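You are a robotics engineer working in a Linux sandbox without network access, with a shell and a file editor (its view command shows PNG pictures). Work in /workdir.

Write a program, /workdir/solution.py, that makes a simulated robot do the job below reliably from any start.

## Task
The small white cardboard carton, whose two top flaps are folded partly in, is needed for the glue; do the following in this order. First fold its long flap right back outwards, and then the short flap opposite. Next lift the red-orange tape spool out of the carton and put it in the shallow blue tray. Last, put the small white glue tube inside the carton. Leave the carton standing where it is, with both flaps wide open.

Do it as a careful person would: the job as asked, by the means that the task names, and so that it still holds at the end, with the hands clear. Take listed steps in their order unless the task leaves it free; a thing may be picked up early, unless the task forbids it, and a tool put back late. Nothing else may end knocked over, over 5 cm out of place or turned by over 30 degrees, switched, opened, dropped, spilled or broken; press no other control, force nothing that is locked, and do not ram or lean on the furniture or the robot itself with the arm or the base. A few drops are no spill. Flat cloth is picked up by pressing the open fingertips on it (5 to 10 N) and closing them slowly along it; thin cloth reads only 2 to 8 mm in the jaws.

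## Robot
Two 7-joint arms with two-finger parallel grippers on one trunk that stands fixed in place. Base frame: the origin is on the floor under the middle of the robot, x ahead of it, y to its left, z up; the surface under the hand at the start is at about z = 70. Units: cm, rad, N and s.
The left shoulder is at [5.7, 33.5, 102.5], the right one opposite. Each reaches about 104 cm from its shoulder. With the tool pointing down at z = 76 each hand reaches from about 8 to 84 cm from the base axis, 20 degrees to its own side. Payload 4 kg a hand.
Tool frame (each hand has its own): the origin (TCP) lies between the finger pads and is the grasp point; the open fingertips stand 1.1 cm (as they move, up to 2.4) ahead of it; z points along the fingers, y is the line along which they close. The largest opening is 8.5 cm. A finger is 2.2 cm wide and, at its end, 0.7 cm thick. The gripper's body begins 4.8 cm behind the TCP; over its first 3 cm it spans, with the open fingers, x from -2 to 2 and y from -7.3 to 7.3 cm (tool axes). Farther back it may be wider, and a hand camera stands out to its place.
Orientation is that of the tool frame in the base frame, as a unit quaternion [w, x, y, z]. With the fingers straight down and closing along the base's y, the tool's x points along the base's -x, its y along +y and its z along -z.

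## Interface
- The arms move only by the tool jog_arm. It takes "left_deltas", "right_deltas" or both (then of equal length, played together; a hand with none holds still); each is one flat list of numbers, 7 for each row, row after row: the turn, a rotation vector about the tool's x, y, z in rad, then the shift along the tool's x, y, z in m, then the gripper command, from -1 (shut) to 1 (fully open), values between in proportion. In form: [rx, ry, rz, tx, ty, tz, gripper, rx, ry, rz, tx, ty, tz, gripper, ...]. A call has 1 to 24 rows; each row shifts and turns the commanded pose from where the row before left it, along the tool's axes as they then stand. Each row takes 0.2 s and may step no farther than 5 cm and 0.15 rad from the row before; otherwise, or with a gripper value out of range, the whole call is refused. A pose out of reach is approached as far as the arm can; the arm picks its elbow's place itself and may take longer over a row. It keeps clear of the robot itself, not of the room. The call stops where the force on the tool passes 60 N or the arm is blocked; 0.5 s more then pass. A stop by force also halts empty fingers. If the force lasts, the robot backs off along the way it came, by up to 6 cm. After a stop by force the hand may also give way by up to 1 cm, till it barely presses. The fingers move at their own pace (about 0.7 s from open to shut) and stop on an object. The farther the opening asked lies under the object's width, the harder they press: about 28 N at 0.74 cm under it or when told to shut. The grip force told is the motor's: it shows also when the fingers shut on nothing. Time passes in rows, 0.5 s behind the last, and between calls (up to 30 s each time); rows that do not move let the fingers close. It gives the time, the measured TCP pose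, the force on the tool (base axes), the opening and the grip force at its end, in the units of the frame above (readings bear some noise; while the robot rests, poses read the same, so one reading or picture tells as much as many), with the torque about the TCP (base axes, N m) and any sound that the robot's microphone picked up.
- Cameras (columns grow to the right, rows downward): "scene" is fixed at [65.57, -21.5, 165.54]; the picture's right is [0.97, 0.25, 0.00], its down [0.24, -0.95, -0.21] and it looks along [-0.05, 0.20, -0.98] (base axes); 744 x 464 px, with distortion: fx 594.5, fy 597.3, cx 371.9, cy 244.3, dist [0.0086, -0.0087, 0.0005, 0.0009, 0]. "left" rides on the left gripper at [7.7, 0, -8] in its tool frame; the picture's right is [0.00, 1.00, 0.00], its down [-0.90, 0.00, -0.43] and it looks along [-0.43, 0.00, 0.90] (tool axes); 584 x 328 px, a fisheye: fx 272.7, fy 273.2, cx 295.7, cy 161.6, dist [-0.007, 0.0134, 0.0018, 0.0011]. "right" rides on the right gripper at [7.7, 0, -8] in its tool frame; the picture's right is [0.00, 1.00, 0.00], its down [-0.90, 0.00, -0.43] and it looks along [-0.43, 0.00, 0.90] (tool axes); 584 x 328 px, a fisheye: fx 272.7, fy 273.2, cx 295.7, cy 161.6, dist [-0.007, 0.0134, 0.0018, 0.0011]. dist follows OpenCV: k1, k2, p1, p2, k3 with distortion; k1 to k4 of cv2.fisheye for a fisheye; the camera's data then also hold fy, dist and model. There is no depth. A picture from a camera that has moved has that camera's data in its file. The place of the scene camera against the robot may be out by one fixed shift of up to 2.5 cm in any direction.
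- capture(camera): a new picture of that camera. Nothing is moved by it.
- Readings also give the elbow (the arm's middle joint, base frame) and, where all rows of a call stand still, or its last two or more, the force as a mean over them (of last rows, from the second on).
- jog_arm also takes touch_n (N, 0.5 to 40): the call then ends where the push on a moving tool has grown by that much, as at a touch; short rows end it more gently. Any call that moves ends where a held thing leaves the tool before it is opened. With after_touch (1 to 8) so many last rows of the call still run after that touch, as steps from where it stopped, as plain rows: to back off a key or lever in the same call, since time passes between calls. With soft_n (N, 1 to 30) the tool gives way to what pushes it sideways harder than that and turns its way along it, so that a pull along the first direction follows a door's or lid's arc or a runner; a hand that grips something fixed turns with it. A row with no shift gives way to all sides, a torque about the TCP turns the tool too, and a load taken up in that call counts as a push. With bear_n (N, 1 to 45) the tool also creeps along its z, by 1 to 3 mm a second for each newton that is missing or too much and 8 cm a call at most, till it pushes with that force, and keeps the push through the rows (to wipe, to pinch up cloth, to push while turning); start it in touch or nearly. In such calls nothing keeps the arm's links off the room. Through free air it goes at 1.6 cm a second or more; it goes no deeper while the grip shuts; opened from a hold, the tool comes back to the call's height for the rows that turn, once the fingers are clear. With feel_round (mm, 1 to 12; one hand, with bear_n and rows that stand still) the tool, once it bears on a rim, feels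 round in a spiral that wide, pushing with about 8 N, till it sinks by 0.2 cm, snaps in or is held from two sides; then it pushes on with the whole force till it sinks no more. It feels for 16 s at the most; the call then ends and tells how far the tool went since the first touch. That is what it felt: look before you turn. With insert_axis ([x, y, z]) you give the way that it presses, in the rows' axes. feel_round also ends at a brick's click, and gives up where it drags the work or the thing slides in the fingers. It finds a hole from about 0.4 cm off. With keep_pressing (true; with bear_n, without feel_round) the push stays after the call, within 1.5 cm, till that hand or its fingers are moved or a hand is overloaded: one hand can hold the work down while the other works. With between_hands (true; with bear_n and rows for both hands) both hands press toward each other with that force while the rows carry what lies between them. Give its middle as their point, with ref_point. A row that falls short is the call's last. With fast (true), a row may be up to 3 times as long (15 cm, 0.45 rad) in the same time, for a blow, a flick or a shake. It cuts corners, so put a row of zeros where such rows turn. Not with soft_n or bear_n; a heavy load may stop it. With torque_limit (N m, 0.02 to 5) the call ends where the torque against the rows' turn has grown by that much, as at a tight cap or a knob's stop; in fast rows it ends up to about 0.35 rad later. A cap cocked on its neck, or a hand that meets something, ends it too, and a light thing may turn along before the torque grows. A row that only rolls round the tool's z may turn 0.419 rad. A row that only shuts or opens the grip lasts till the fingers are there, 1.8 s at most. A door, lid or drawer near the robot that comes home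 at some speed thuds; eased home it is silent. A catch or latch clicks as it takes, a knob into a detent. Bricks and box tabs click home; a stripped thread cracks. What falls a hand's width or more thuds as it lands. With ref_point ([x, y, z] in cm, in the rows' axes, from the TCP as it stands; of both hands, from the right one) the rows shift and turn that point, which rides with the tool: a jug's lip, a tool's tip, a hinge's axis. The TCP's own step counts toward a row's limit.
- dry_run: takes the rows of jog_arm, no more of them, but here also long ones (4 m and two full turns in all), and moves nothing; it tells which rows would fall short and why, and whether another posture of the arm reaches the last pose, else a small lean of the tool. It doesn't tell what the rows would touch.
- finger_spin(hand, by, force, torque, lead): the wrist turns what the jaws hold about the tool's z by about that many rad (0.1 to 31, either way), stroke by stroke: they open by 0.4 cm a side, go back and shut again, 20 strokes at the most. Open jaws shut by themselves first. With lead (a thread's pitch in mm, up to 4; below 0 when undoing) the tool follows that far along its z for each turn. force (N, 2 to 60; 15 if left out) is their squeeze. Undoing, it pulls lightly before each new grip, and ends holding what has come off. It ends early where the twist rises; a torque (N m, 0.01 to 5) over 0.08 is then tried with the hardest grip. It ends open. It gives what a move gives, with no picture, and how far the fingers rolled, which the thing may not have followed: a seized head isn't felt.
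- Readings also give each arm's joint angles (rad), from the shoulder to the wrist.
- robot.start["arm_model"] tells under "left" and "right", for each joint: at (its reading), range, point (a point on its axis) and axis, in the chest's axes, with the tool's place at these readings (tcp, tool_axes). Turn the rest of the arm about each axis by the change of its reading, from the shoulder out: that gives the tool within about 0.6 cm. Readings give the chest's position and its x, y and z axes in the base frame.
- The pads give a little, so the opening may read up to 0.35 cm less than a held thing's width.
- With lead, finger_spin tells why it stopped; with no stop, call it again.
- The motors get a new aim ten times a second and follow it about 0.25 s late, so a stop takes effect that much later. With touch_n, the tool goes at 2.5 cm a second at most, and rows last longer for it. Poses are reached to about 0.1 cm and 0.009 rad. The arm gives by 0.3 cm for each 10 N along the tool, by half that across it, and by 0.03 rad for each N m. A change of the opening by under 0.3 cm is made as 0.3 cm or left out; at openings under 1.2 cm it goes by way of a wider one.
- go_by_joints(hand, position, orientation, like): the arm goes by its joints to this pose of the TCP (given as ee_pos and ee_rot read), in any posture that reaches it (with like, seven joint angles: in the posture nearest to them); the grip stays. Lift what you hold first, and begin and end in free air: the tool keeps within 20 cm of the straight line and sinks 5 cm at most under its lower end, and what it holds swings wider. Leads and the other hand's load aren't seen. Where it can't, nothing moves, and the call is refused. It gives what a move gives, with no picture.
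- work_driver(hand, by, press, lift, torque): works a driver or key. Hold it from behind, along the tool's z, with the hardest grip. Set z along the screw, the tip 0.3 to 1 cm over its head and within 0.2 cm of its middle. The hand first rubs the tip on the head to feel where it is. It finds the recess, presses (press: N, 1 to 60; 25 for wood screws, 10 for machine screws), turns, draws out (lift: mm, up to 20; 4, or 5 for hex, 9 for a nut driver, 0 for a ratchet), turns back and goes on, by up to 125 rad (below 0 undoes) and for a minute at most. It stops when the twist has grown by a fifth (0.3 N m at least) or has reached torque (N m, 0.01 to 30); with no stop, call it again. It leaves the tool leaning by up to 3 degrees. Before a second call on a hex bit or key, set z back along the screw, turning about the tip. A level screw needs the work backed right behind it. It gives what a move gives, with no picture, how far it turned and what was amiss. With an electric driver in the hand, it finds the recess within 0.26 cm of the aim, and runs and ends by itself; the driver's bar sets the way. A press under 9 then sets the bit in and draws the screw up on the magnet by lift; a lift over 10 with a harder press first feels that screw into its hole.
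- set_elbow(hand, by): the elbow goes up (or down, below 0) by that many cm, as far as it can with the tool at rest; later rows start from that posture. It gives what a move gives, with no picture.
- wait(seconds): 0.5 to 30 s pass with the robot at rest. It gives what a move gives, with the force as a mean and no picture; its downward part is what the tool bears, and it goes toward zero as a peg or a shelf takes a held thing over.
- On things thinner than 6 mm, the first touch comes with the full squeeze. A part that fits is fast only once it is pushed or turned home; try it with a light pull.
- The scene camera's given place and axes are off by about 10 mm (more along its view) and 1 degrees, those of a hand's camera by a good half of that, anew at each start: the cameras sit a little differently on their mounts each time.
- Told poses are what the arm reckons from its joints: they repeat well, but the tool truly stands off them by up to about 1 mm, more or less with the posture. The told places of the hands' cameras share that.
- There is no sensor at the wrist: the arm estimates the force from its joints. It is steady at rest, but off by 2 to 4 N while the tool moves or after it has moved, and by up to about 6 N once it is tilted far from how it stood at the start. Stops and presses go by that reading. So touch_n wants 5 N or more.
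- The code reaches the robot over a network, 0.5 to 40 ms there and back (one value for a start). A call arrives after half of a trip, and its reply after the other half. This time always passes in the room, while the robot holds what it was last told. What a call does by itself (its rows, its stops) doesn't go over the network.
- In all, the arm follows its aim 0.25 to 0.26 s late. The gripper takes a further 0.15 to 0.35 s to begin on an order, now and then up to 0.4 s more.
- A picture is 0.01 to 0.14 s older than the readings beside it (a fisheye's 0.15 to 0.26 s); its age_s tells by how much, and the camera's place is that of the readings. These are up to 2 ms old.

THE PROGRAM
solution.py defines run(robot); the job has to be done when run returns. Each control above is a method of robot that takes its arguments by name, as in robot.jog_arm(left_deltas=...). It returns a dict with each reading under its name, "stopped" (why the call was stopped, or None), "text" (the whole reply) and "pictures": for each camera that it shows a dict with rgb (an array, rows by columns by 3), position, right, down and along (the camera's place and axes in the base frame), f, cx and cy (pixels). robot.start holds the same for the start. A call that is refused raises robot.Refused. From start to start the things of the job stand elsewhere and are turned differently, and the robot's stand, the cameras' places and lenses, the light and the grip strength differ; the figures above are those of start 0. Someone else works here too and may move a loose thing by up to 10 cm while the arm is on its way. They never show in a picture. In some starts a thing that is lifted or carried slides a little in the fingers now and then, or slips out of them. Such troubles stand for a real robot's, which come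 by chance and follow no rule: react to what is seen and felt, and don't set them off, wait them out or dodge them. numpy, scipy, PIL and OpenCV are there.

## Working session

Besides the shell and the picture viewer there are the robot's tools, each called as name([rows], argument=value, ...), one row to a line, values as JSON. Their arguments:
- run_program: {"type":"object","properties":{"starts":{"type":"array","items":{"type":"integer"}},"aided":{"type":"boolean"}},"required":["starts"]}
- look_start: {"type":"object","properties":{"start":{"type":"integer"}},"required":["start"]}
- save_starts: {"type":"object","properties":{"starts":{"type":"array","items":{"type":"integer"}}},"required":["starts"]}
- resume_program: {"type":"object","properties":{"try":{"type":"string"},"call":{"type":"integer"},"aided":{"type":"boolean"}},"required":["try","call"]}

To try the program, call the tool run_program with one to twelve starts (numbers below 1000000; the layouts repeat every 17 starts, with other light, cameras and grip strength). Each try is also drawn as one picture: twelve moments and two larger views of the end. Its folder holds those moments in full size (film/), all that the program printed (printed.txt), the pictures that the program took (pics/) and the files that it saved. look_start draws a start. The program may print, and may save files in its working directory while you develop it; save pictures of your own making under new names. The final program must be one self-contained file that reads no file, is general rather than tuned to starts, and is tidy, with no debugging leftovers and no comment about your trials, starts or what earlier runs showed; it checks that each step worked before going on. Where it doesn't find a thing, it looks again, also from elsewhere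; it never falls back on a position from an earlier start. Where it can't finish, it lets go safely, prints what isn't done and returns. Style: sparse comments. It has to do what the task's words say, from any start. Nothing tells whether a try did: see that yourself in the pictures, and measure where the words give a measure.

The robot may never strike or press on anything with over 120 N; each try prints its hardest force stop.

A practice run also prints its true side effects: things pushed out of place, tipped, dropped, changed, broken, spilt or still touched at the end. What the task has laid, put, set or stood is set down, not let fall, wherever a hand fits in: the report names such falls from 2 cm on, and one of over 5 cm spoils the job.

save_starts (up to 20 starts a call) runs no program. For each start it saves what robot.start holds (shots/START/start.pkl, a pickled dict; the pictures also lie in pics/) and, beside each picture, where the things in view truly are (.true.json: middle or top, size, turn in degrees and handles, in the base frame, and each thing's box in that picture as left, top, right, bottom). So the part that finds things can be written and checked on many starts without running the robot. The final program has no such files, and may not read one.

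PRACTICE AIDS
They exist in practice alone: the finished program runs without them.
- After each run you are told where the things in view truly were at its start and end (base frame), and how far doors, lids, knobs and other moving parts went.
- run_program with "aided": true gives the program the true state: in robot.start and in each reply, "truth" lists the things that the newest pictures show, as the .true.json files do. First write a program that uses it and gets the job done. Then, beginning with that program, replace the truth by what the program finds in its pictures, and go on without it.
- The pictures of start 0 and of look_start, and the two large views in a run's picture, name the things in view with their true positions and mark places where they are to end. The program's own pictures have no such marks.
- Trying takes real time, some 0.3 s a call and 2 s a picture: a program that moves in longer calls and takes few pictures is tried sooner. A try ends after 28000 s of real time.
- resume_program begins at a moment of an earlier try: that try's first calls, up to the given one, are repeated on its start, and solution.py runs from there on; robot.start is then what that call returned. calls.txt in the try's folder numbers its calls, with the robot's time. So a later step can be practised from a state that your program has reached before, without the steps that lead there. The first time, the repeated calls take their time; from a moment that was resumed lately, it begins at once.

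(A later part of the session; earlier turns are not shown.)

View /workdir/v/m0.png

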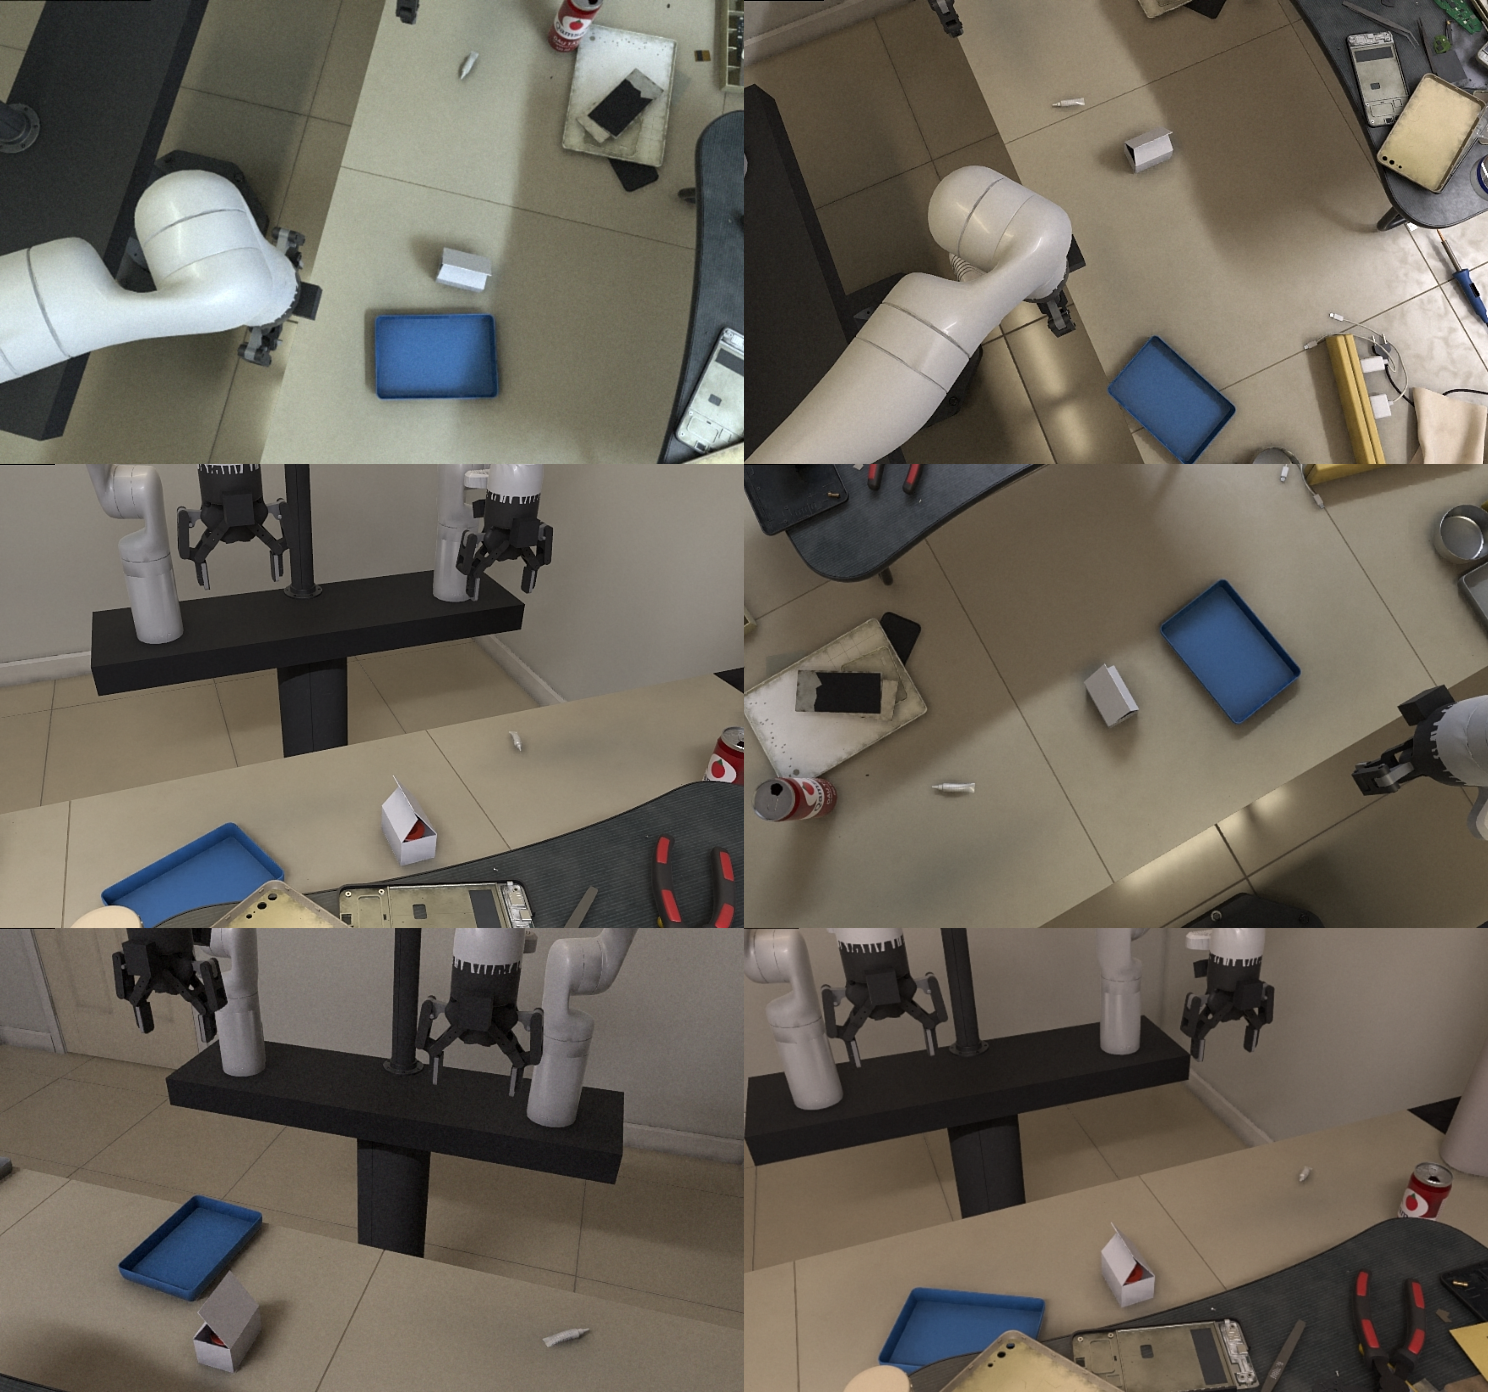

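View /workdir/v/m1.png

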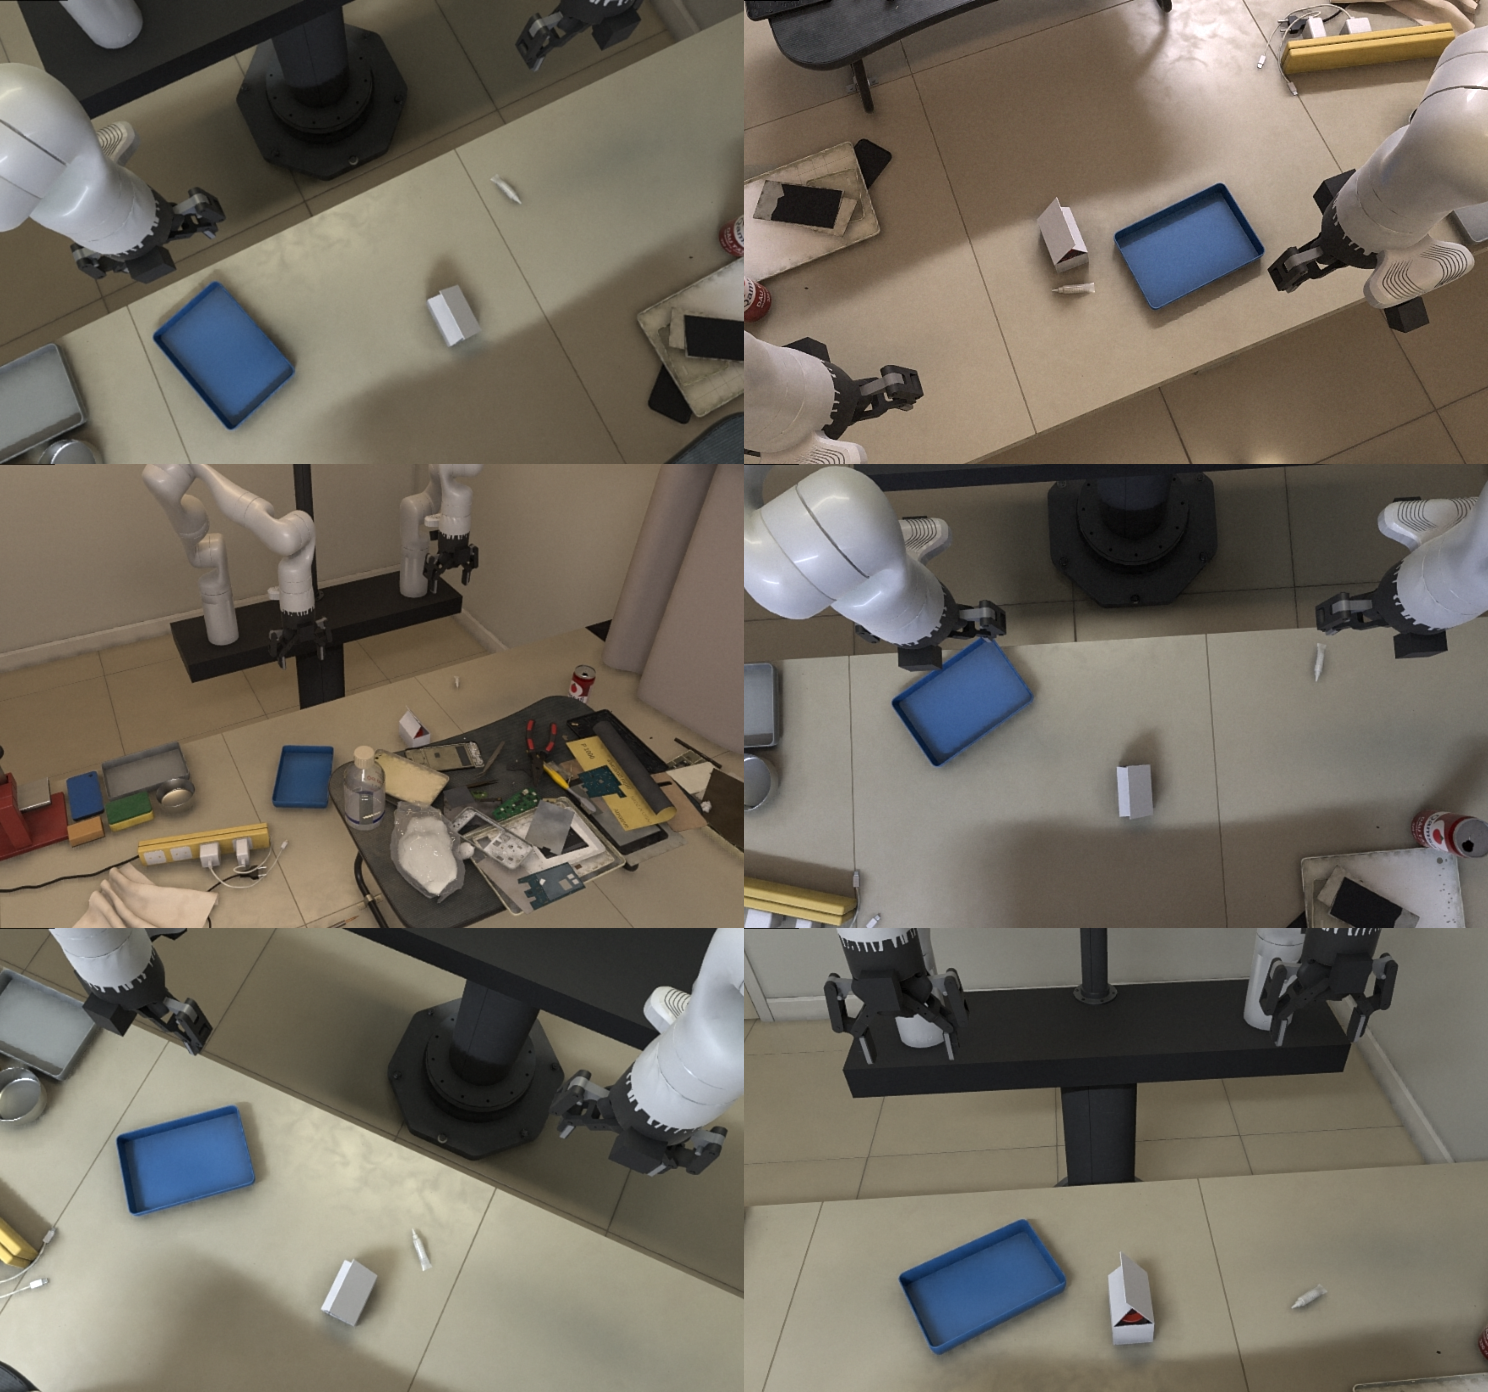

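View /workdir/v/m2.png

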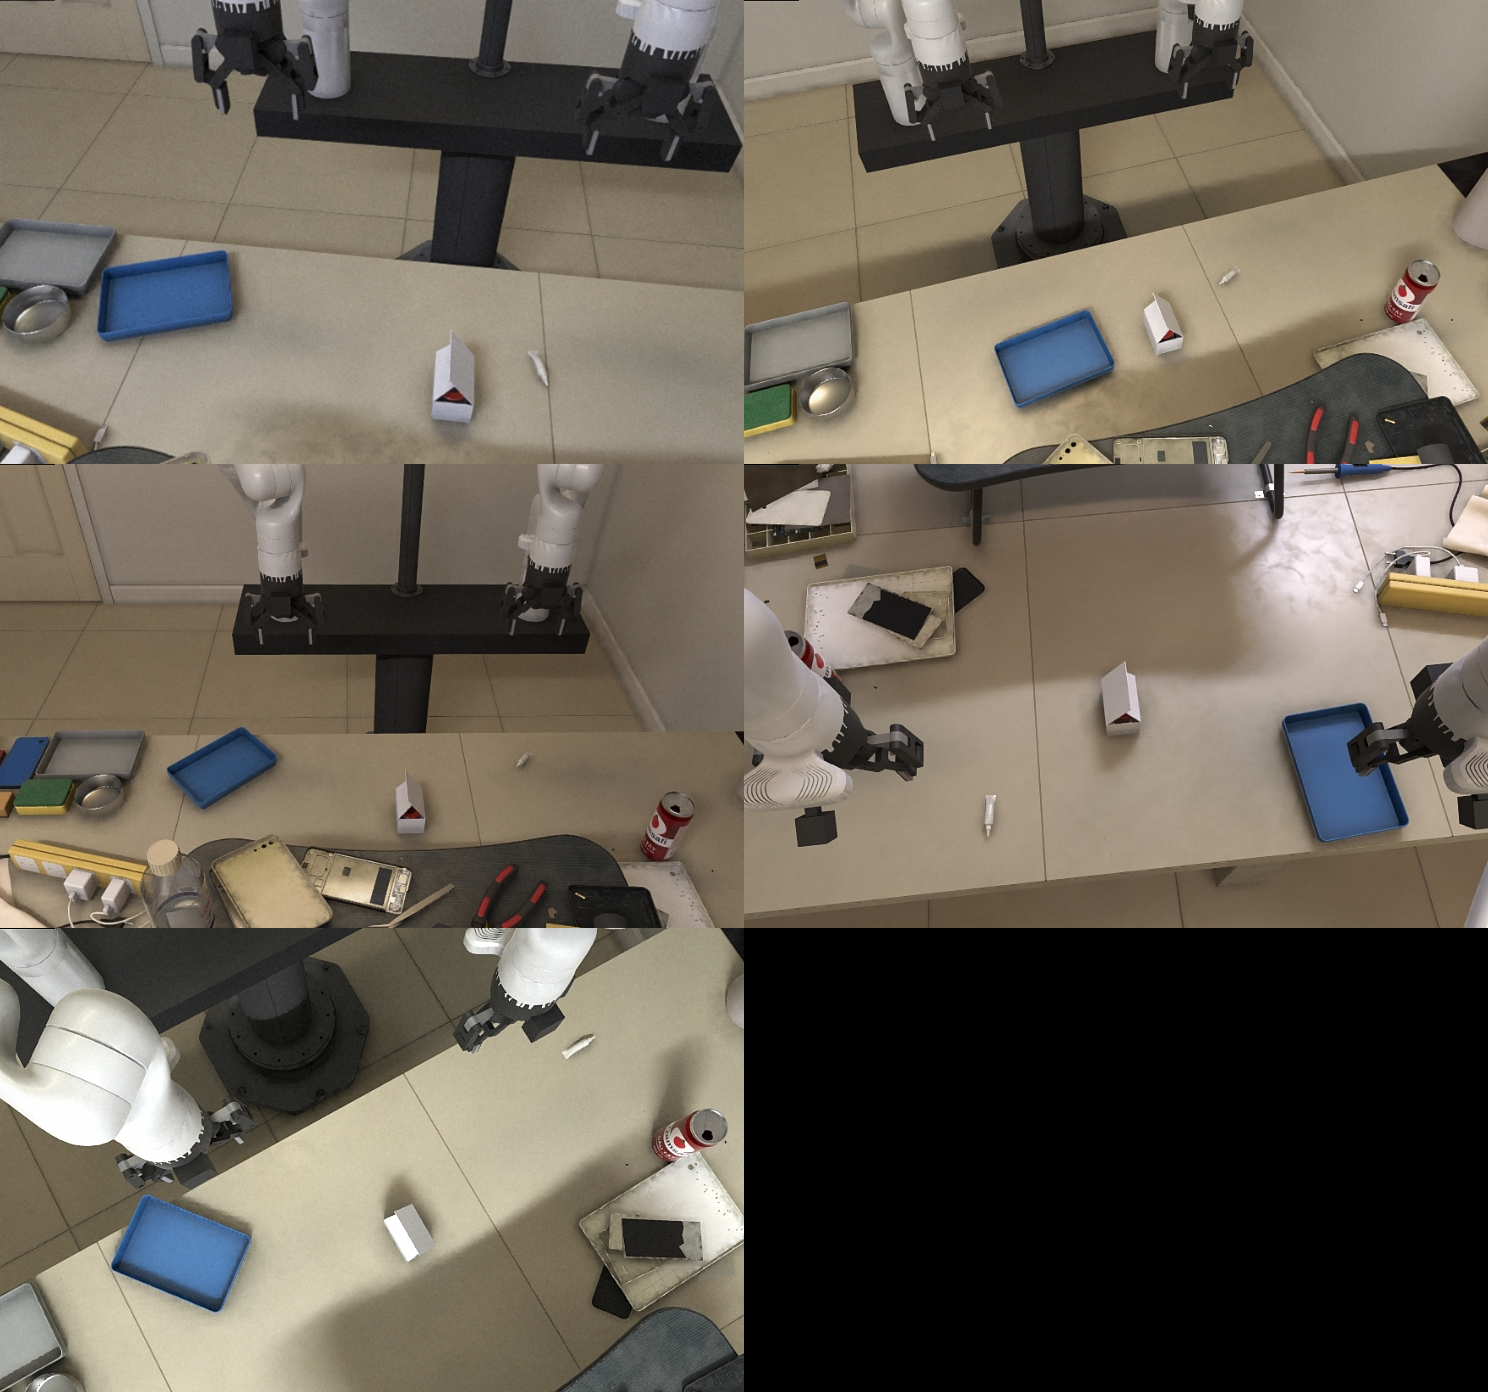

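```bash
mkdir -p /workdir/dev; cd /workdir; cat > dev/base.py <<'E'
import numpy as np, cv2, pickle, json
from scipy.spatial.transform import Rotation as Rot

def qmat(q):
    return Rot.from_quat([q[1], q[2], q[3], q[0]]).as_matrix()
def rotv(v):
    return Rot.from_rotvec(v).as_matrix()
def rz(a): return rotv([0,0,a])
def rx(a): return rotv([a,0,0])
def ry(a): return rotv([0,a,0])
DOWN = np.diag([-1., 1., -1.])
def gcmd(w): return float(np.clip(w/8.5*2-1,-1,1))
D=np.radians

class Arm:
    def __init__(s, robot, side):
        s.robot, s.side = robot, side
        s.grip = 1.0 if robot.start[side+'_grip_width']>8.3 else gcmd(robot.start[side+'_grip_width'])
        s.take(robot.start)
    def take(s, r):
        s.last = r
        s.p = np.array(r[s.side+'_ee_pos'], float)
        s.R = qmat(r[s.side+'_ee_rot'])
        s.w = r[s.side+'_grip_width']
        s.f = np.array(r[s.side+'_wrist_force'], float)
    def rows(s, way, step=4.0, turn=0.14):
        p, R = s.p, s.R
        out = []
        for q, Q, g in way:
            q = np.array(q, float)
            rv = Rot.from_matrix(R.T @ Q).as_rotvec()
            n = max(1, int(np.ceil(max(np.linalg.norm(q-p)/step, np.linalg.norm(rv)/turn)-1e-6)))
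            d = (q-p)/n
            for i in range(n):
                out.append([*(rv/n), *(R.T @ d/100), g])
                R = R @ rotv(rv/n)
            p = q
        return out
    def path(s, way, step=4.0, turn=0.14, **kw):
        rows = s.rows(way, step, turn)
        for i in range(0, len(rows), 24):
            r = s.robot.jog_arm(**{s.side+'_deltas': [float(v) for row in rows[i:i+24] for v in row]}, **kw)
            s.take(r)
            if r['stopped']:
                print('STOP', r['stopped']); break
        s.grip = way[-1][2]
        return r
    def go(s, p, R=None, g=None, **kw):
        R = s.R if R is None else R
        g = s.grip if g is None else g
        r = s.path([(p, R, g)], **kw)
        print(s.side,'go', np.round(p,2), '->', s.p, 'rot err', np.round(np.linalg.norm(Rot.from_matrix(s.R.T@R).as_rotvec()),3), 'w', s.w, 'f', s.f, 't', r['clock'])
        return r

def truth(r, name):
    t = r['truth']
    if isinstance(t, dict): t = t.get('things', t)
    for x in t:
        if x['name']==name: return x
E
cat > dev/e1.py <<'E'
def run(robot):
    print(type(robot.start['truth']), str(robot.start['truth'])[:600])
    print([m for m in dir(robot) if not m.startswith('_')])
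    c = np.array(truth(robot.start,'white card box')['centre']); c[2]=70
    A = Arm(robot,'right')
    r=A.go(c+[-3,0,20], DOWN)
    print(r['text']); print(r.keys(), r['pictures'].keys())
    r=robot.capture(camera='right'); print(r['text']); print(r.keys(), r['pictures'].keys())
    r=A.go(c+[-8,0,10], DOWN)
    r=robot.capture(camera='right')
    r=A.go(c+[-8,0,10], DOWN, -1)
    r=robot.wait(seconds=1);A.take(r)
    r=robot.capture(camera='right')
    r=A.go(c+[0,-6,16], rz(D(90))@DOWN, 1)
    r=robot.capture(camera='right')
    r=A.go(c+[0,-6,16], DOWN, -1)
    # sweep lid
    h=c+[0,2.5,4.2]
    tip=2.4
    A.go(c+[0,-3.5,8.0+tip], DOWN, -1)
    r=robot.capture(camera='right')
    r=robot.capture(camera='scene')
    for a in [125,110,95,80,60,40,20,5]:
        rad=5.3
        q=h+[0,rad*np.cos(D(a)),rad*np.sin(D(a))]
        q[1]-=0.8
        if a>90: q[1]-= (6.3-rad)*abs(np.cos(D(a)))
        A.go(q+[0,0,tip],DOWN,-1,step=0.7)
        r=robot.capture(camera='right')
        for n in ['white box lid','white box flap','white card box']:
            t=truth(r,n)
            if t: print('   ',n,t.get('now'),t['centre'],t.get('tilt'),t.get('yaw'))
    A.go(A.p+[0,0,8],DOWN,-1)
    r=robot.wait(seconds=2)
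    r=robot.capture(camera='scene')
    for n in ['white box lid','white box flap','white card box']:
        t=truth(r,n)
        if t: print('   ',n,t.get('now'),t['centre'],t.get('tilt'),t.get('yaw'))
E
cat dev/base.py dev/e1.py > solution.py
```

```text
(no output)
```

run_program(starts=[11], aided=true)

```text
start 11: the program ran to its end; ended at 25 s after 32 calls; force stops 0; side effects: none; picture: runs/002_start11/film.png
truly, at the start (base frame, cm): white box lid middle [68.0, 0.7, 76.8], turned to 125.0 degrees (shut 175.0, open 0.0); white box flap middle [68.0, -1.4, 75.9], turned to -125.0 degrees (shut -170.0, open 0.0); orange tape spool middle [68.0, 0.0, 71.4], turned -90.0 degrees; board tray top [61.9, -19.1, 70.2], turned -63.0 degrees; white glue tube middle [67.2, 23.7, 70.5], turned -59.0 degrees; white card box middle [68.0, 0.0, 72.1], turned 0.0 degrees; blue board tray middle [61.9, -19.1, 71.2], turned -63.0 degrees; empty red can middle [76.6, 45.4, 76.8], turned -132.0 degrees
truly, at the end (base frame, cm): white box lid middle [68.0, 5.6, 74.4], turned to 4.1 degrees (shut 175.0, open 0.0); white box flap middle [68.0, -1.4, 75.9], turned to -125.1 degrees (shut -170.0, open 0.0); orange tape spool middle [68.0, 0.0, 71.4], turned -90.0 degrees; board tray top [61.9, -19.1, 70.2], turned -63.0 degrees; white glue tube middle [67.2, 23.7, 70.5], turned -59.0 degrees; white card box middle [68.0, 0.0, 72.1], turned 0.0 degrees; blue board tray middle [61.9, -19.1, 71.2], turned -63.0 degrees; black phone back cover middle [90.9, 26.7, 70.2], turned -52.0 degrees; small ivory phone shell middle [87.9, 30.1, 70.9], turned -95.0 degrees; white backlight panel middle [86.7, 32.6, 71.3], turned -128.0 degrees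; half-peeled display middle [89.2, 35.4, 71.2], turned -122.0 degrees; white tablet back cover middle [88.1, 37.2, 70.7], turned -89.0 degrees; empty red can middle [76.6, 45.4, 76.8], turned -132.0 degrees; foil tape tail middle [100.4, -7.7, 95.2], turned to -0.2 degrees (shut 0.0, open 100.0); stripped phone frame middle [99.0, -11.2, 95.3], turned -106.0 degrees; foil tape tail middle [102.0, -8.1, 95.2], turned to 0.2 degrees (shut 0.0, open 100.0)
truly, parts that move: white box lid turns from 175 (shut) to 0 (open) degrees: 125 at the start, 4.1 to 125 on the way, 4.1 at the end; white box flap turns from -170 (shut) to 0 (open) degrees: -125 at the start, -125.1 to -125 on the way, -125.1 at the end; foil tape tail turns from 0 (shut) to 100 (open) degrees: -0.2 at the start, -0.2 to -0.2 on the way, -0.2 at the end; foil tape tail turns from 0 (shut) to 100 (open) degrees: 0.2 at the start, 0.2 to 0.2 on the way, 0.2 at the end; pliers handle turns from 0 (shut) to 38 (open) degrees: 0 at the start, 0 to 0 on the way, 0 at the end; foil tape tail turns from 0 (shut) to 100 (open) degrees: -0.2 at the start, -0.2 to -0.2 on the way, -0.2 at the end; straight tweezers arm turns from 0 (shut) to 4 (open) degrees: -0 at the start, -0 to -0 on the way, -0 at the end
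.48] rot err 0.67 w 8.52 f [-0.2 -1.3  0.3] t 8.9
right go [68. -6. 86.] -> [68.08 -6.01 85.99] rot err 0.003 w 0.0 f [-0.5 -0.1  1.8] t 10.8
right go [68.  -3.5 80.4] -> [67.94 -3.52 80.47] rot err 0.003 w 0.0 f [0.9 0.  1.2] t 11.7
right go [68.   -1.91 80.94] -> [68.01 -1.85 80.87] rot err 0.002 w 0.0 f [ 0.1 -1.1  1.6] t 12.9
    white box lid 118.3 [68.0, 1.1, 77.0] None None
    white box flap -125.0 [68.0, -1.4, 75.9] None None
    white card box None [68.0, 0.0, 72.1] 0 0.0
right go [68.   -0.45 81.58] -> [68.08 -0.48 81.58] rot err 0.002 w 0.0 f [ 0.  -0.3  0.7] t 14.1
    white box lid 106.9 [68.0, 1.6, 77.2] None None
    white box flap -125.0 [68.0, -1.4, 75.9] None None
    white card box None [68.0, 0.0, 72.1] 0 0.0
right go [68.    1.15 81.88] -> [67.96  1.11 81.96] rot err 0.006 w 0.0 f [-0.4 -0.9 -0.2] t 15.2
    white box lid 91.6 [68.0, 2.5, 77.3] None None
    white box flap -125.0 [68.0, -1.4, 75.9] None None
    white card box None [68.0, 0.0, 72.1] 0 0.0
right go [68.    2.62 81.82] -> [67.93  2.67 81.75] rot err 0.003 w 0.0 f [-0.4 -0.8  0.5] t 16.4
    white box lid 77.7 [68.0, 3.2, 77.2] None None
    white box flap -125.0 [68.0, -1.4, 75.9] None None
    white card box None [68.0, 0.0, 72.1] 0 0.0
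right go [68.    4.35 81.19] -> [68.03  4.3  81.12] rot err 0.0 w 0.0 f [-0.4  0.2  0.9] t 17.6
    white box lid 61.1 [68.0, 4.1, 76.9] None None
    white box flap -125.0 [68.0, -1.4, 75.9] None None
    white card box None [68.0, 0.0, 72.1] 0 0.0
right go [68.    5.76 80.01] -> [67.89  5.84 80.05] rot err 0.003 w 0.0 f [-0.3 -0.5  0.8] t 18.9
    white box lid 42.4 [68.0, 4.9, 76.3] None None
    white box flap -125.0 [68.0, -1.4, 75.9] None None
    white card box None [68.0, 0.0, 72.1] 0 0.0
right go [68.    6.68 78.41] -> [67.88  6.28 78.92] rot err 0.006 w 0.0 f [-1.  -0.2  1.1] t 20.1
    white box lid 29.1 [68.0, 5.3, 75.7] None None
    white box flap -125.0 [68.0, -1.4, 75.9] None None
    white card box None [68.0, 0.0, 72.1] 0 0.0
right go [68.    6.98 77.06] -> [67.85  6.79 76.99] rot err 0.007 w 0.0 f [-0.7 -0.9  1. ] t 21.7
    white box lid 4.1 [68.0, 5.6, 74.4] None None
    white box flap -125.1 [68.0, -1.4, 75.9] None None
    white card box None [68.0, 0.0, 72.1] 0 0.0
right go [67.85  6.79 84.99] -> [67.84  6.8  77.04] rot err 0.007 w 0.0 f [-0.4 -1.1  0.7] t 22.4
    white box lid 4.1 [68.0, 5.6, 74.4] None None
    white box flap -125.1 [68.0, -1.4, 75.9] None None
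    white card box None [68.0, 0.0, 72.1] 0 0.0
```

```bash
cd /workdir; ls runs/002_start11 runs/002_start11/*/; head -c 4500 runs/002_start11/printed.txt; cat runs/002_start11/calls.txt | cut -c1-200 | tail -12
```

```text
runs/002_start11:
calls.txt
film
film.png
pics
printed.txt
solution.py

runs/002_start11/film/:
00_0s.png
01_6s.png
02_6s.png
03_12s.png
04_12s.png
05_12s.png
06_18s.png
07_18s.png
08_25s.png
09_25s.png
10_25s.png
11_25s.png

runs/002_start11/pics/:
000_left.json
000_left.png
000_right.json
000_right.png
000_scene.json
000_scene.png
002_right.json
002_right.png
004_right.json
004_right.png
008_right.json
008_right.png
010_right.json
010_right.png
014_right.json
014_right.png
015_scene.json
015_scene.png
017_right.json
017_right.png
019_right.json
019_right.png
021_right.json
021_right.png
023_right.json
023_right.png
026_right.json
026_right.png
028_right.json
028_right.png
030_right.json
030_right.png
032_right.json
032_right.png
036_scene.json
036_scene.png
<class 'list'> [{'name': 'white box lid', 'centre': [68.0, 0.7, 76.8], 'moves': 'turns', 'axis': [1.0, 0.0, 0.0], 'pivot': [68.0, 2.5, 74.2], 'now': 125.0, 'shut_open': [175.0, 0.0]}, {'name': 'white box flap', 'centre': [68.0, -1.4, 75.9], 'moves': 'turns', 'axis': [1.0, 0.0, 0.0], 'pivot': [68.0, -2.5, 74.2], 'now': -125.0, 'shut_open': [-170.0, 0.0]}, {'name': 'orange tape spool', 'centre': [68.0, 0.0, 71.4], 'size': [4.5, 4.3, 2.6], 'yaw': -90.0, 'tilt': 0, 'foot_top_z': [70.1, 72.7]}, {'name': 'board tray', 'top': [61.9, -19.1, 70.2], 'size': [17.6, 11.6], 'yaw': -63.0}, {'name': 'white glue tube', 'cen
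['Refused', 'start']
right go [65.  0. 90.] -> [6.491e+01 2.000e-02 8.992e+01] rot err 0.006 w 8.52 f [-1.1 -1.2  1.2] t 2.2
clock: 2.2
left_ee_pos: [48.71, 24.03, 99.11]
left_ee_rot: [0.0, 0.0, 1.0, 0.0]
left_wrist_force: [-0.9, 0.2, -0.5]
left_ft_torque: [0.0, -0.13, 0.07]
left_grip_width: 8.52
left_grip_force: 0.0
left_joint angles: [-0.222, 0.422, -0.62, 1.592, 0.257, 1.21, 2.697]
left_elbow: [22.4, 37.41, 141.0]
right_ee_pos: [64.91, 0.02, 89.92]
right_ee_rot: [-0.002, 0.0, 1.0, -0.002]
right_wrist_force: [-1.1, -1.2, 1.2]
right_ft_torque: [0.02, -0.23, 0.14]
right_grip_width: 8.52
right_grip_force: 0.2
right_joint angles: [0.346, 1.117, -0.695, 0.599, 0.613, 1.548, 2.428]
right_elbow: [41.61, -20.89, 121.29]
right joints allow a turn about the tool's z of: [5.76, -0.698]
chest position: [-0.01, 0.01, 102.48]
chest axes: [[1.0, 0.0, 0.0], [0.0, 1.0, 0.0], [0.0, 0.0, 1.0]]
dict_keys(['stopped', 'text', 'clock', 'left_ee_pos', 'left_ee_rot', 'left_wrist_force', 'left_ft_torque', 'left_grip_width', 'left_grip_force', 'left_joint angles', 'left_elbow', 'right_ee_pos', 'right_ee_rot', 'right_wrist_force', 'right_ft_torque', 'right_grip_width', 'right_grip_force', 'right_joint angles', 'right_elbow', "right joints allow a turn about the tool's z of", 'chest position', 'chest axes', 'truth', 'pictures']) dict_keys([])
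taken
dict_keys(['stopped', 'text', 'taken', 'truth', 'pictures']) dict_keys(['right'])
right go [60.  0. 80.] -> [6.001e+01 5.000e-02 8.001e+01] rot err 0.006 w 8.52 f [-1.  -0.6  0.2] t 3.4
right go [60.  0. 80.] -> [60.06  0.   80.01] rot err 0.005 w 0.0 f [-0.5 -0.5  0.3] t 4.7
right go [68. -6. 86.] -> [64.59 -3.49 83.48] rot err 0.67 w 8.52 f [-0.2 -1.3  0.3] t 8.9
right go [68. -6. 86.] -> [68.08 -6.01 85.99] rot err 0.003 w 0.0 f [-0.5 -0.1  1.8] t 10.8
right go [68.  -3.5 80.4] -> [67.94 -3.52 80.47] rot err 0.003 w 0.0 f [0.9 0.  1.2] t 11.7
right go [68.   -1.91 80.94] -> [68.01 -1.85 80.87] rot err 0.002 w 0.0 f [ 0.1 -1.1  1.6] t 12.9
    white box lid 118.3 [68.0, 1.1, 77.0] None None
    white box flap -125.0 [68.0, -1.4, 75.9] None None
    white card box None [68.0, 0.0, 72.1] 0 0.0
right go [68.   -0.45 81.58] -> [68.08 -0.48 81.58] rot err 0.002 w 0.0 f [ 0.  -0.3  0.7] t 14.1
    white box lid 106.9 [68.0, 1.6, 77.2] None None
    white box flap -125.0 [68.0, -1.4, 75.9] None None
    white card box None [68.0, 0.0, 72.1] 0 0.0
right go [68.    1.15 81.88] -> [67.96  1.11 81.96] rot err 0.006 w 0.0 f [-0.4 -0.9 -0.2] t 15.2
    white box lid 91.6 [68.0, 2.5, 77.3] None None
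    white box flap -125.0 [68.0, -1.4, 75.9] None None
    white card box None [68.0, 0.0, 72.1] 0 0.0
right go [68.    2.62 81.82] -> [67.93  2.67 81.75] rot err 0.003 w 0.0 f [-0.4 -0.8  0.5] t 16.4
    white box lid 77.7 [68.0, 3.2, 77.2] None None
    white box flap -125.0 [68.0, -1.4, 75.9] None None
    white card box None [68.0, 0.0, 72.1] 0 0.0
right go [68.    4.35 81.19] -> [68.03  4.3  81.12] rot err 0.0 w 0.0 f [-0.4  0.2  0.9] t 17.6
    white box lid 61.1 [68.0, 4.1, 76.9] None None
    white box flap -125.0 [68.0, -1.4, 75.9] None None
    white card box None [68.0, 0.0, 72.1] 0 0.0
right go [68.    5.76 80.01] -> [67.89  5.84 80.05] rot err 0.003 w 0.0 f [-0.3 -0.5  0.8] t 18.9
    white box lid 42.4 [68.0, 4.9, 76.3] None None
    white box flap -125.0 [68.0, -1.4, 75.9] None None
    white card box None [68.0, 0.0, 72.1] 0 0.0
right go [68.    6.68 78.41] -> [67.88  6.28 78.92] rot err 0.006 w 0.0 f [-1.  -0.2  1.1] t 20.1
    white box lid 29.1 [68.0, 5.3, 75.7] None None
    white box flap -125.0 [68.0, -1.4, 75.9] None None
    white card box None [68.0, 0.0, 72.1] 0 0.0
right go [68.    6.98 77.06] -> [67.85  6.79 76.99] rot err 0.007 w 0.0 f [-0.7 -0.9  1. ] t 21.7
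    white box lid 4.1 [68.0, 5.6, 74.4] None None
    white box flap -125.1 [68.0, -1.4, 75.9] None None
    white card box No21 16.4 s capture
22 17.6 s jog_arm
23 17.6 s capture
24 18.9 s jog_arm
25 18.9 s capture
26 20.1 s jog_arm
27 20.1 s capture
28 21.7 s jog_arm
29 21.7 s capture
30 22.4 s jog_arm
31 24.9 s wait
32 25.0 s capture
```

View /workdir/runs/002_start11/film.png

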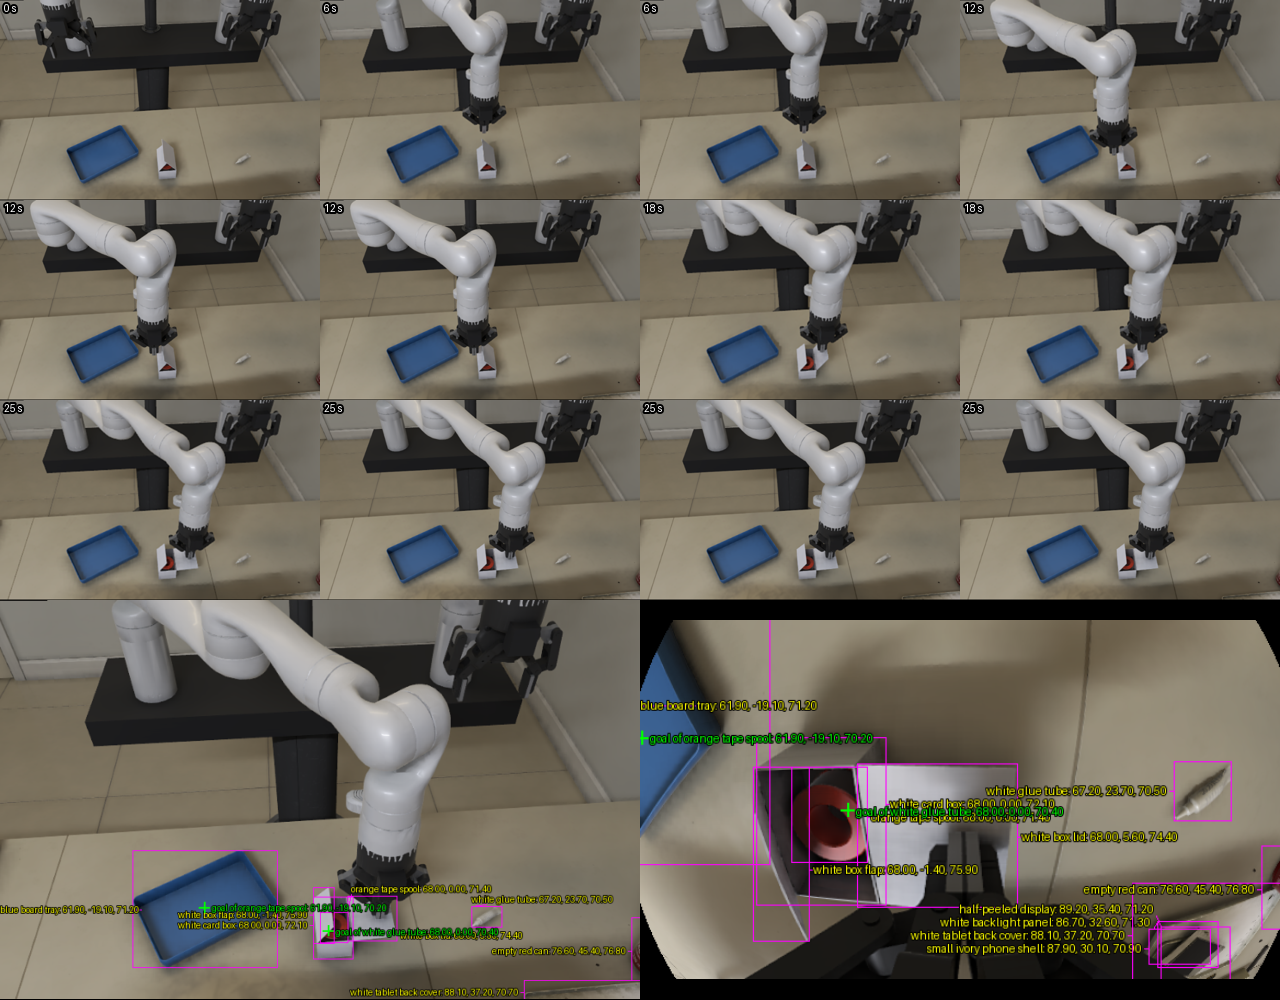

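```bash
cd /workdir; cat > dev/mont.py <<'E'
import sys
from PIL import Image, ImageDraw
out=sys.argv[1]; cols=int(sys.argv[2]); sc=float(sys.argv[3]); fs=sys.argv[4:]
ims=[Image.open(f).convert('RGB') for f in fs]
ims=[i.resize((int(i.width*sc),int(i.height*sc)),Image.LANCZOS) for i in ims]
w=max(i.width for i in ims);h=max(i.height for i in ims)
W=Image.new('RGB',(w*cols,h*((len(ims)+cols-1)//cols)))
for k,i in enumerate(ims):
    ImageDraw.Draw(i).text((4,4),'/'.join(fs[k].split('/')[-3:]),fill=(255,255,0))
    W.paste(i,(w*(k%cols),h*(k//cols)))
W.save(out)
E
P=runs/002_start11/pics; python3 dev/mont.py v/a.png 2 1.3 $P/002_right.png $P/004_right.png $P/008_right.png $P/010_right.png $P/014_right.png $P/026_right.png; grep -n STOP runs/002_start11/printed.txt; tail -8 runs/002_start11/printed.txt
```

```text
right go [68.    6.98 77.06] -> [67.85  6.79 76.99] rot err 0.007 w 0.0 f [-0.7 -0.9  1. ] t 21.7
    white box lid 4.1 [68.0, 5.6, 74.4] None None
    white box flap -125.1 [68.0, -1.4, 75.9] None None
    white card box None [68.0, 0.0, 72.1] 0 0.0
right go [67.85  6.79 84.99] -> [67.84  6.8  77.04] rot err 0.007 w 0.0 f [-0.4 -1.1  0.7] t 22.4
    white box lid 4.1 [68.0, 5.6, 74.4] None None
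    white box flap -125.1 [68.0, -1.4, 75.9] None None
    white card box None [68.0, 0.0, 72.1] 0 0.0
```

View /workdir/v/a.png

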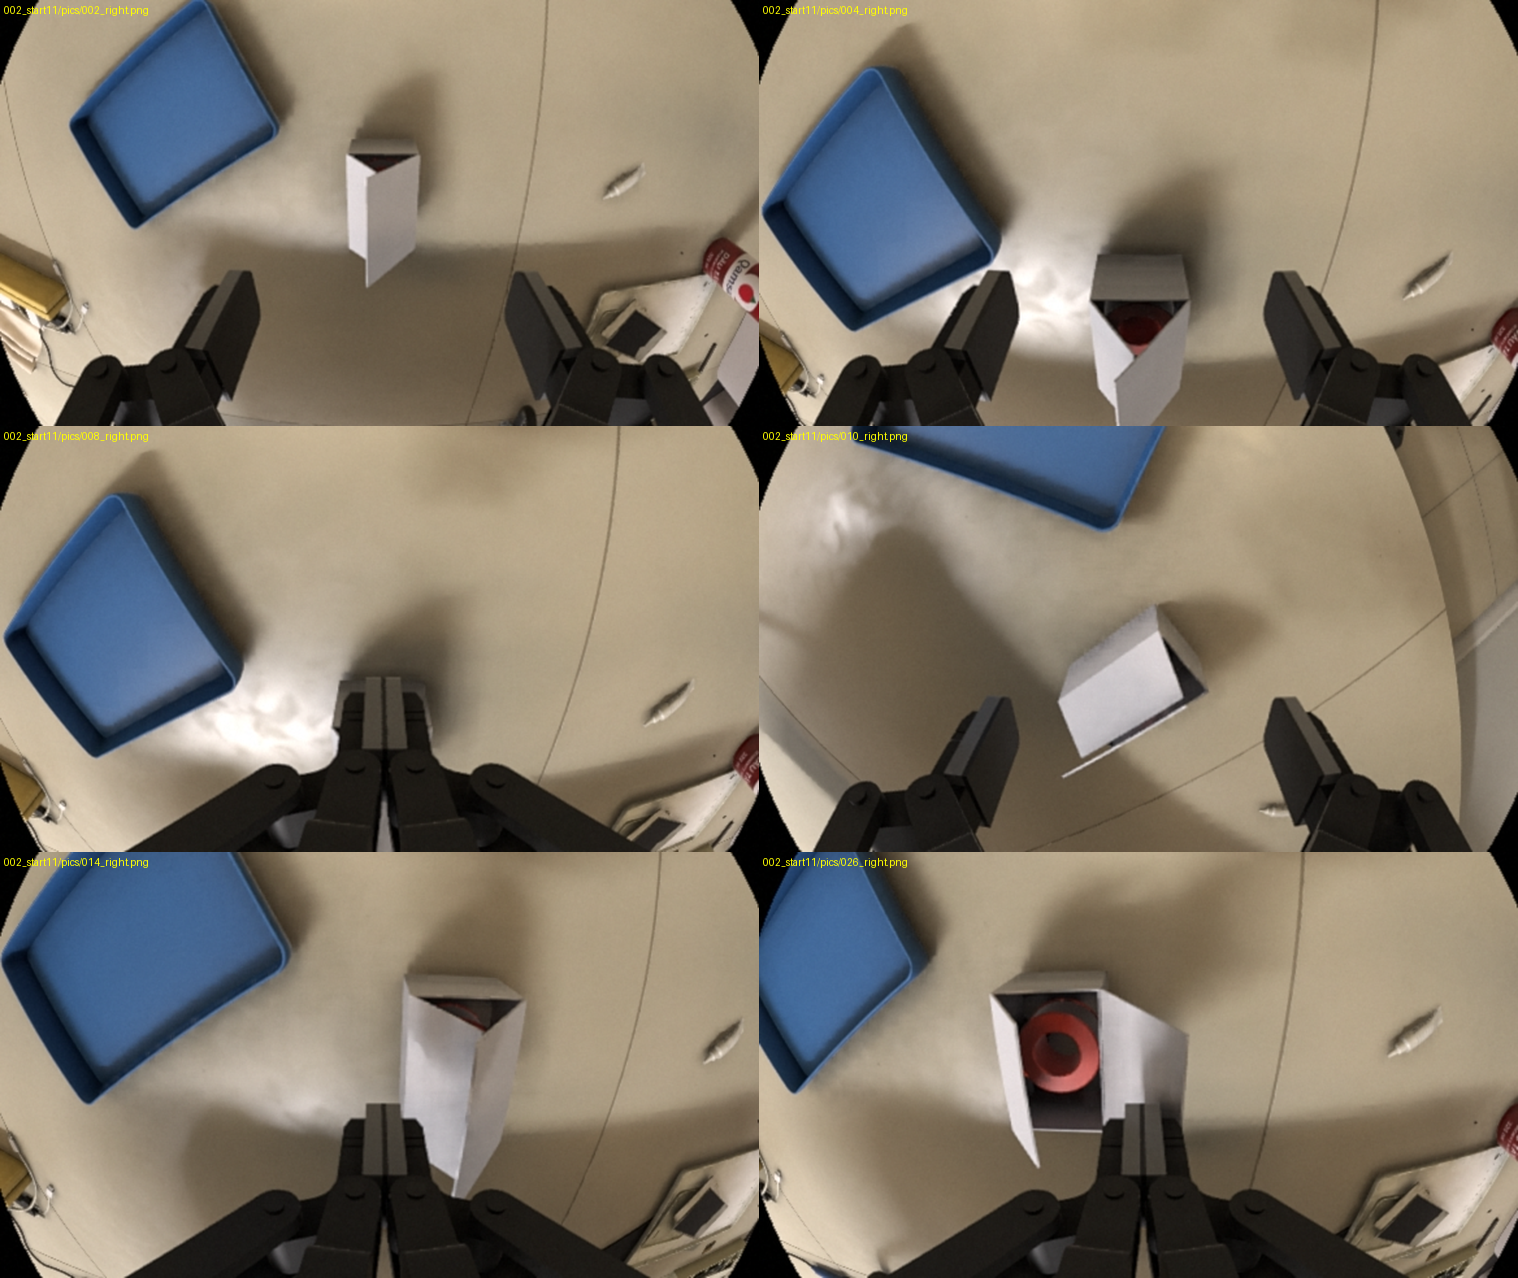

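```bash
cd /workdir; cat >> dev/base.py <<'E'

def show(r, names=('white box lid','white box flap','white card box','orange tape spool','white glue tube')):
    for n in names:
        t=truth(r,n)
        if t: print('     ',n,t.get('now'),t['centre'],t.get('tilt'),t.get('yaw'))
E
cat > dev/e2.py <<'E'
def run(robot):
    c = np.array(truth(robot.start,'white card box')['centre']); c[2]=70
    A = Arm(robot,'right')
    S=robot.start['pictures']['scene']
    al=np.array(S['along']); P=np.array(S['position'])+al*42-np.array(S['down'])*0
    z=np.array(S['down']); x=al; y=np.cross(z,x)
    R=np.c_[x,y,z]
    u,_,vt=np.linalg.svd(R); R=u@vt
    print(R,P)
    A.go([55,-15,105],DOWN)
    A.go(P,R)
    for w in [8.5,5,2.5,0]:
        A.go(P,R,gcmd(w)); A.take(robot.wait(seconds=1))
        print(w,A.w)
        robot.capture(camera='scene');robot.capture(camera='right')
        print('POSE',list(A.p),A.R.tolist())
    A.go(P,R@rz(D(90)),-1);A.take(robot.wait(seconds=1))
    robot.capture(camera='scene')
    print('POSE',list(A.p),A.R.tolist())
    A.go(P,R,-1)
    A.go([55,-10,100],DOWN,-1)
    A.go(c+[-8,0,15],DOWN,-1)
    A.go(c+[-7,0,3.5],DOWN,-1)
    for i in range(6):
        r=A.go(c+[-5.3+0.3*i,0,3.5],DOWN,-1,touch_n=6)
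        show(robot.capture(camera='scene'),['white card box'])
        if r['stopped']: break
    A.go(c+[-7,0,3.5],DOWN,-1)
    A.go(c+[-8,0,15],DOWN,-1)
E
cat dev/base.py dev/e2.py > solution.py
```

```text
(no output)
```

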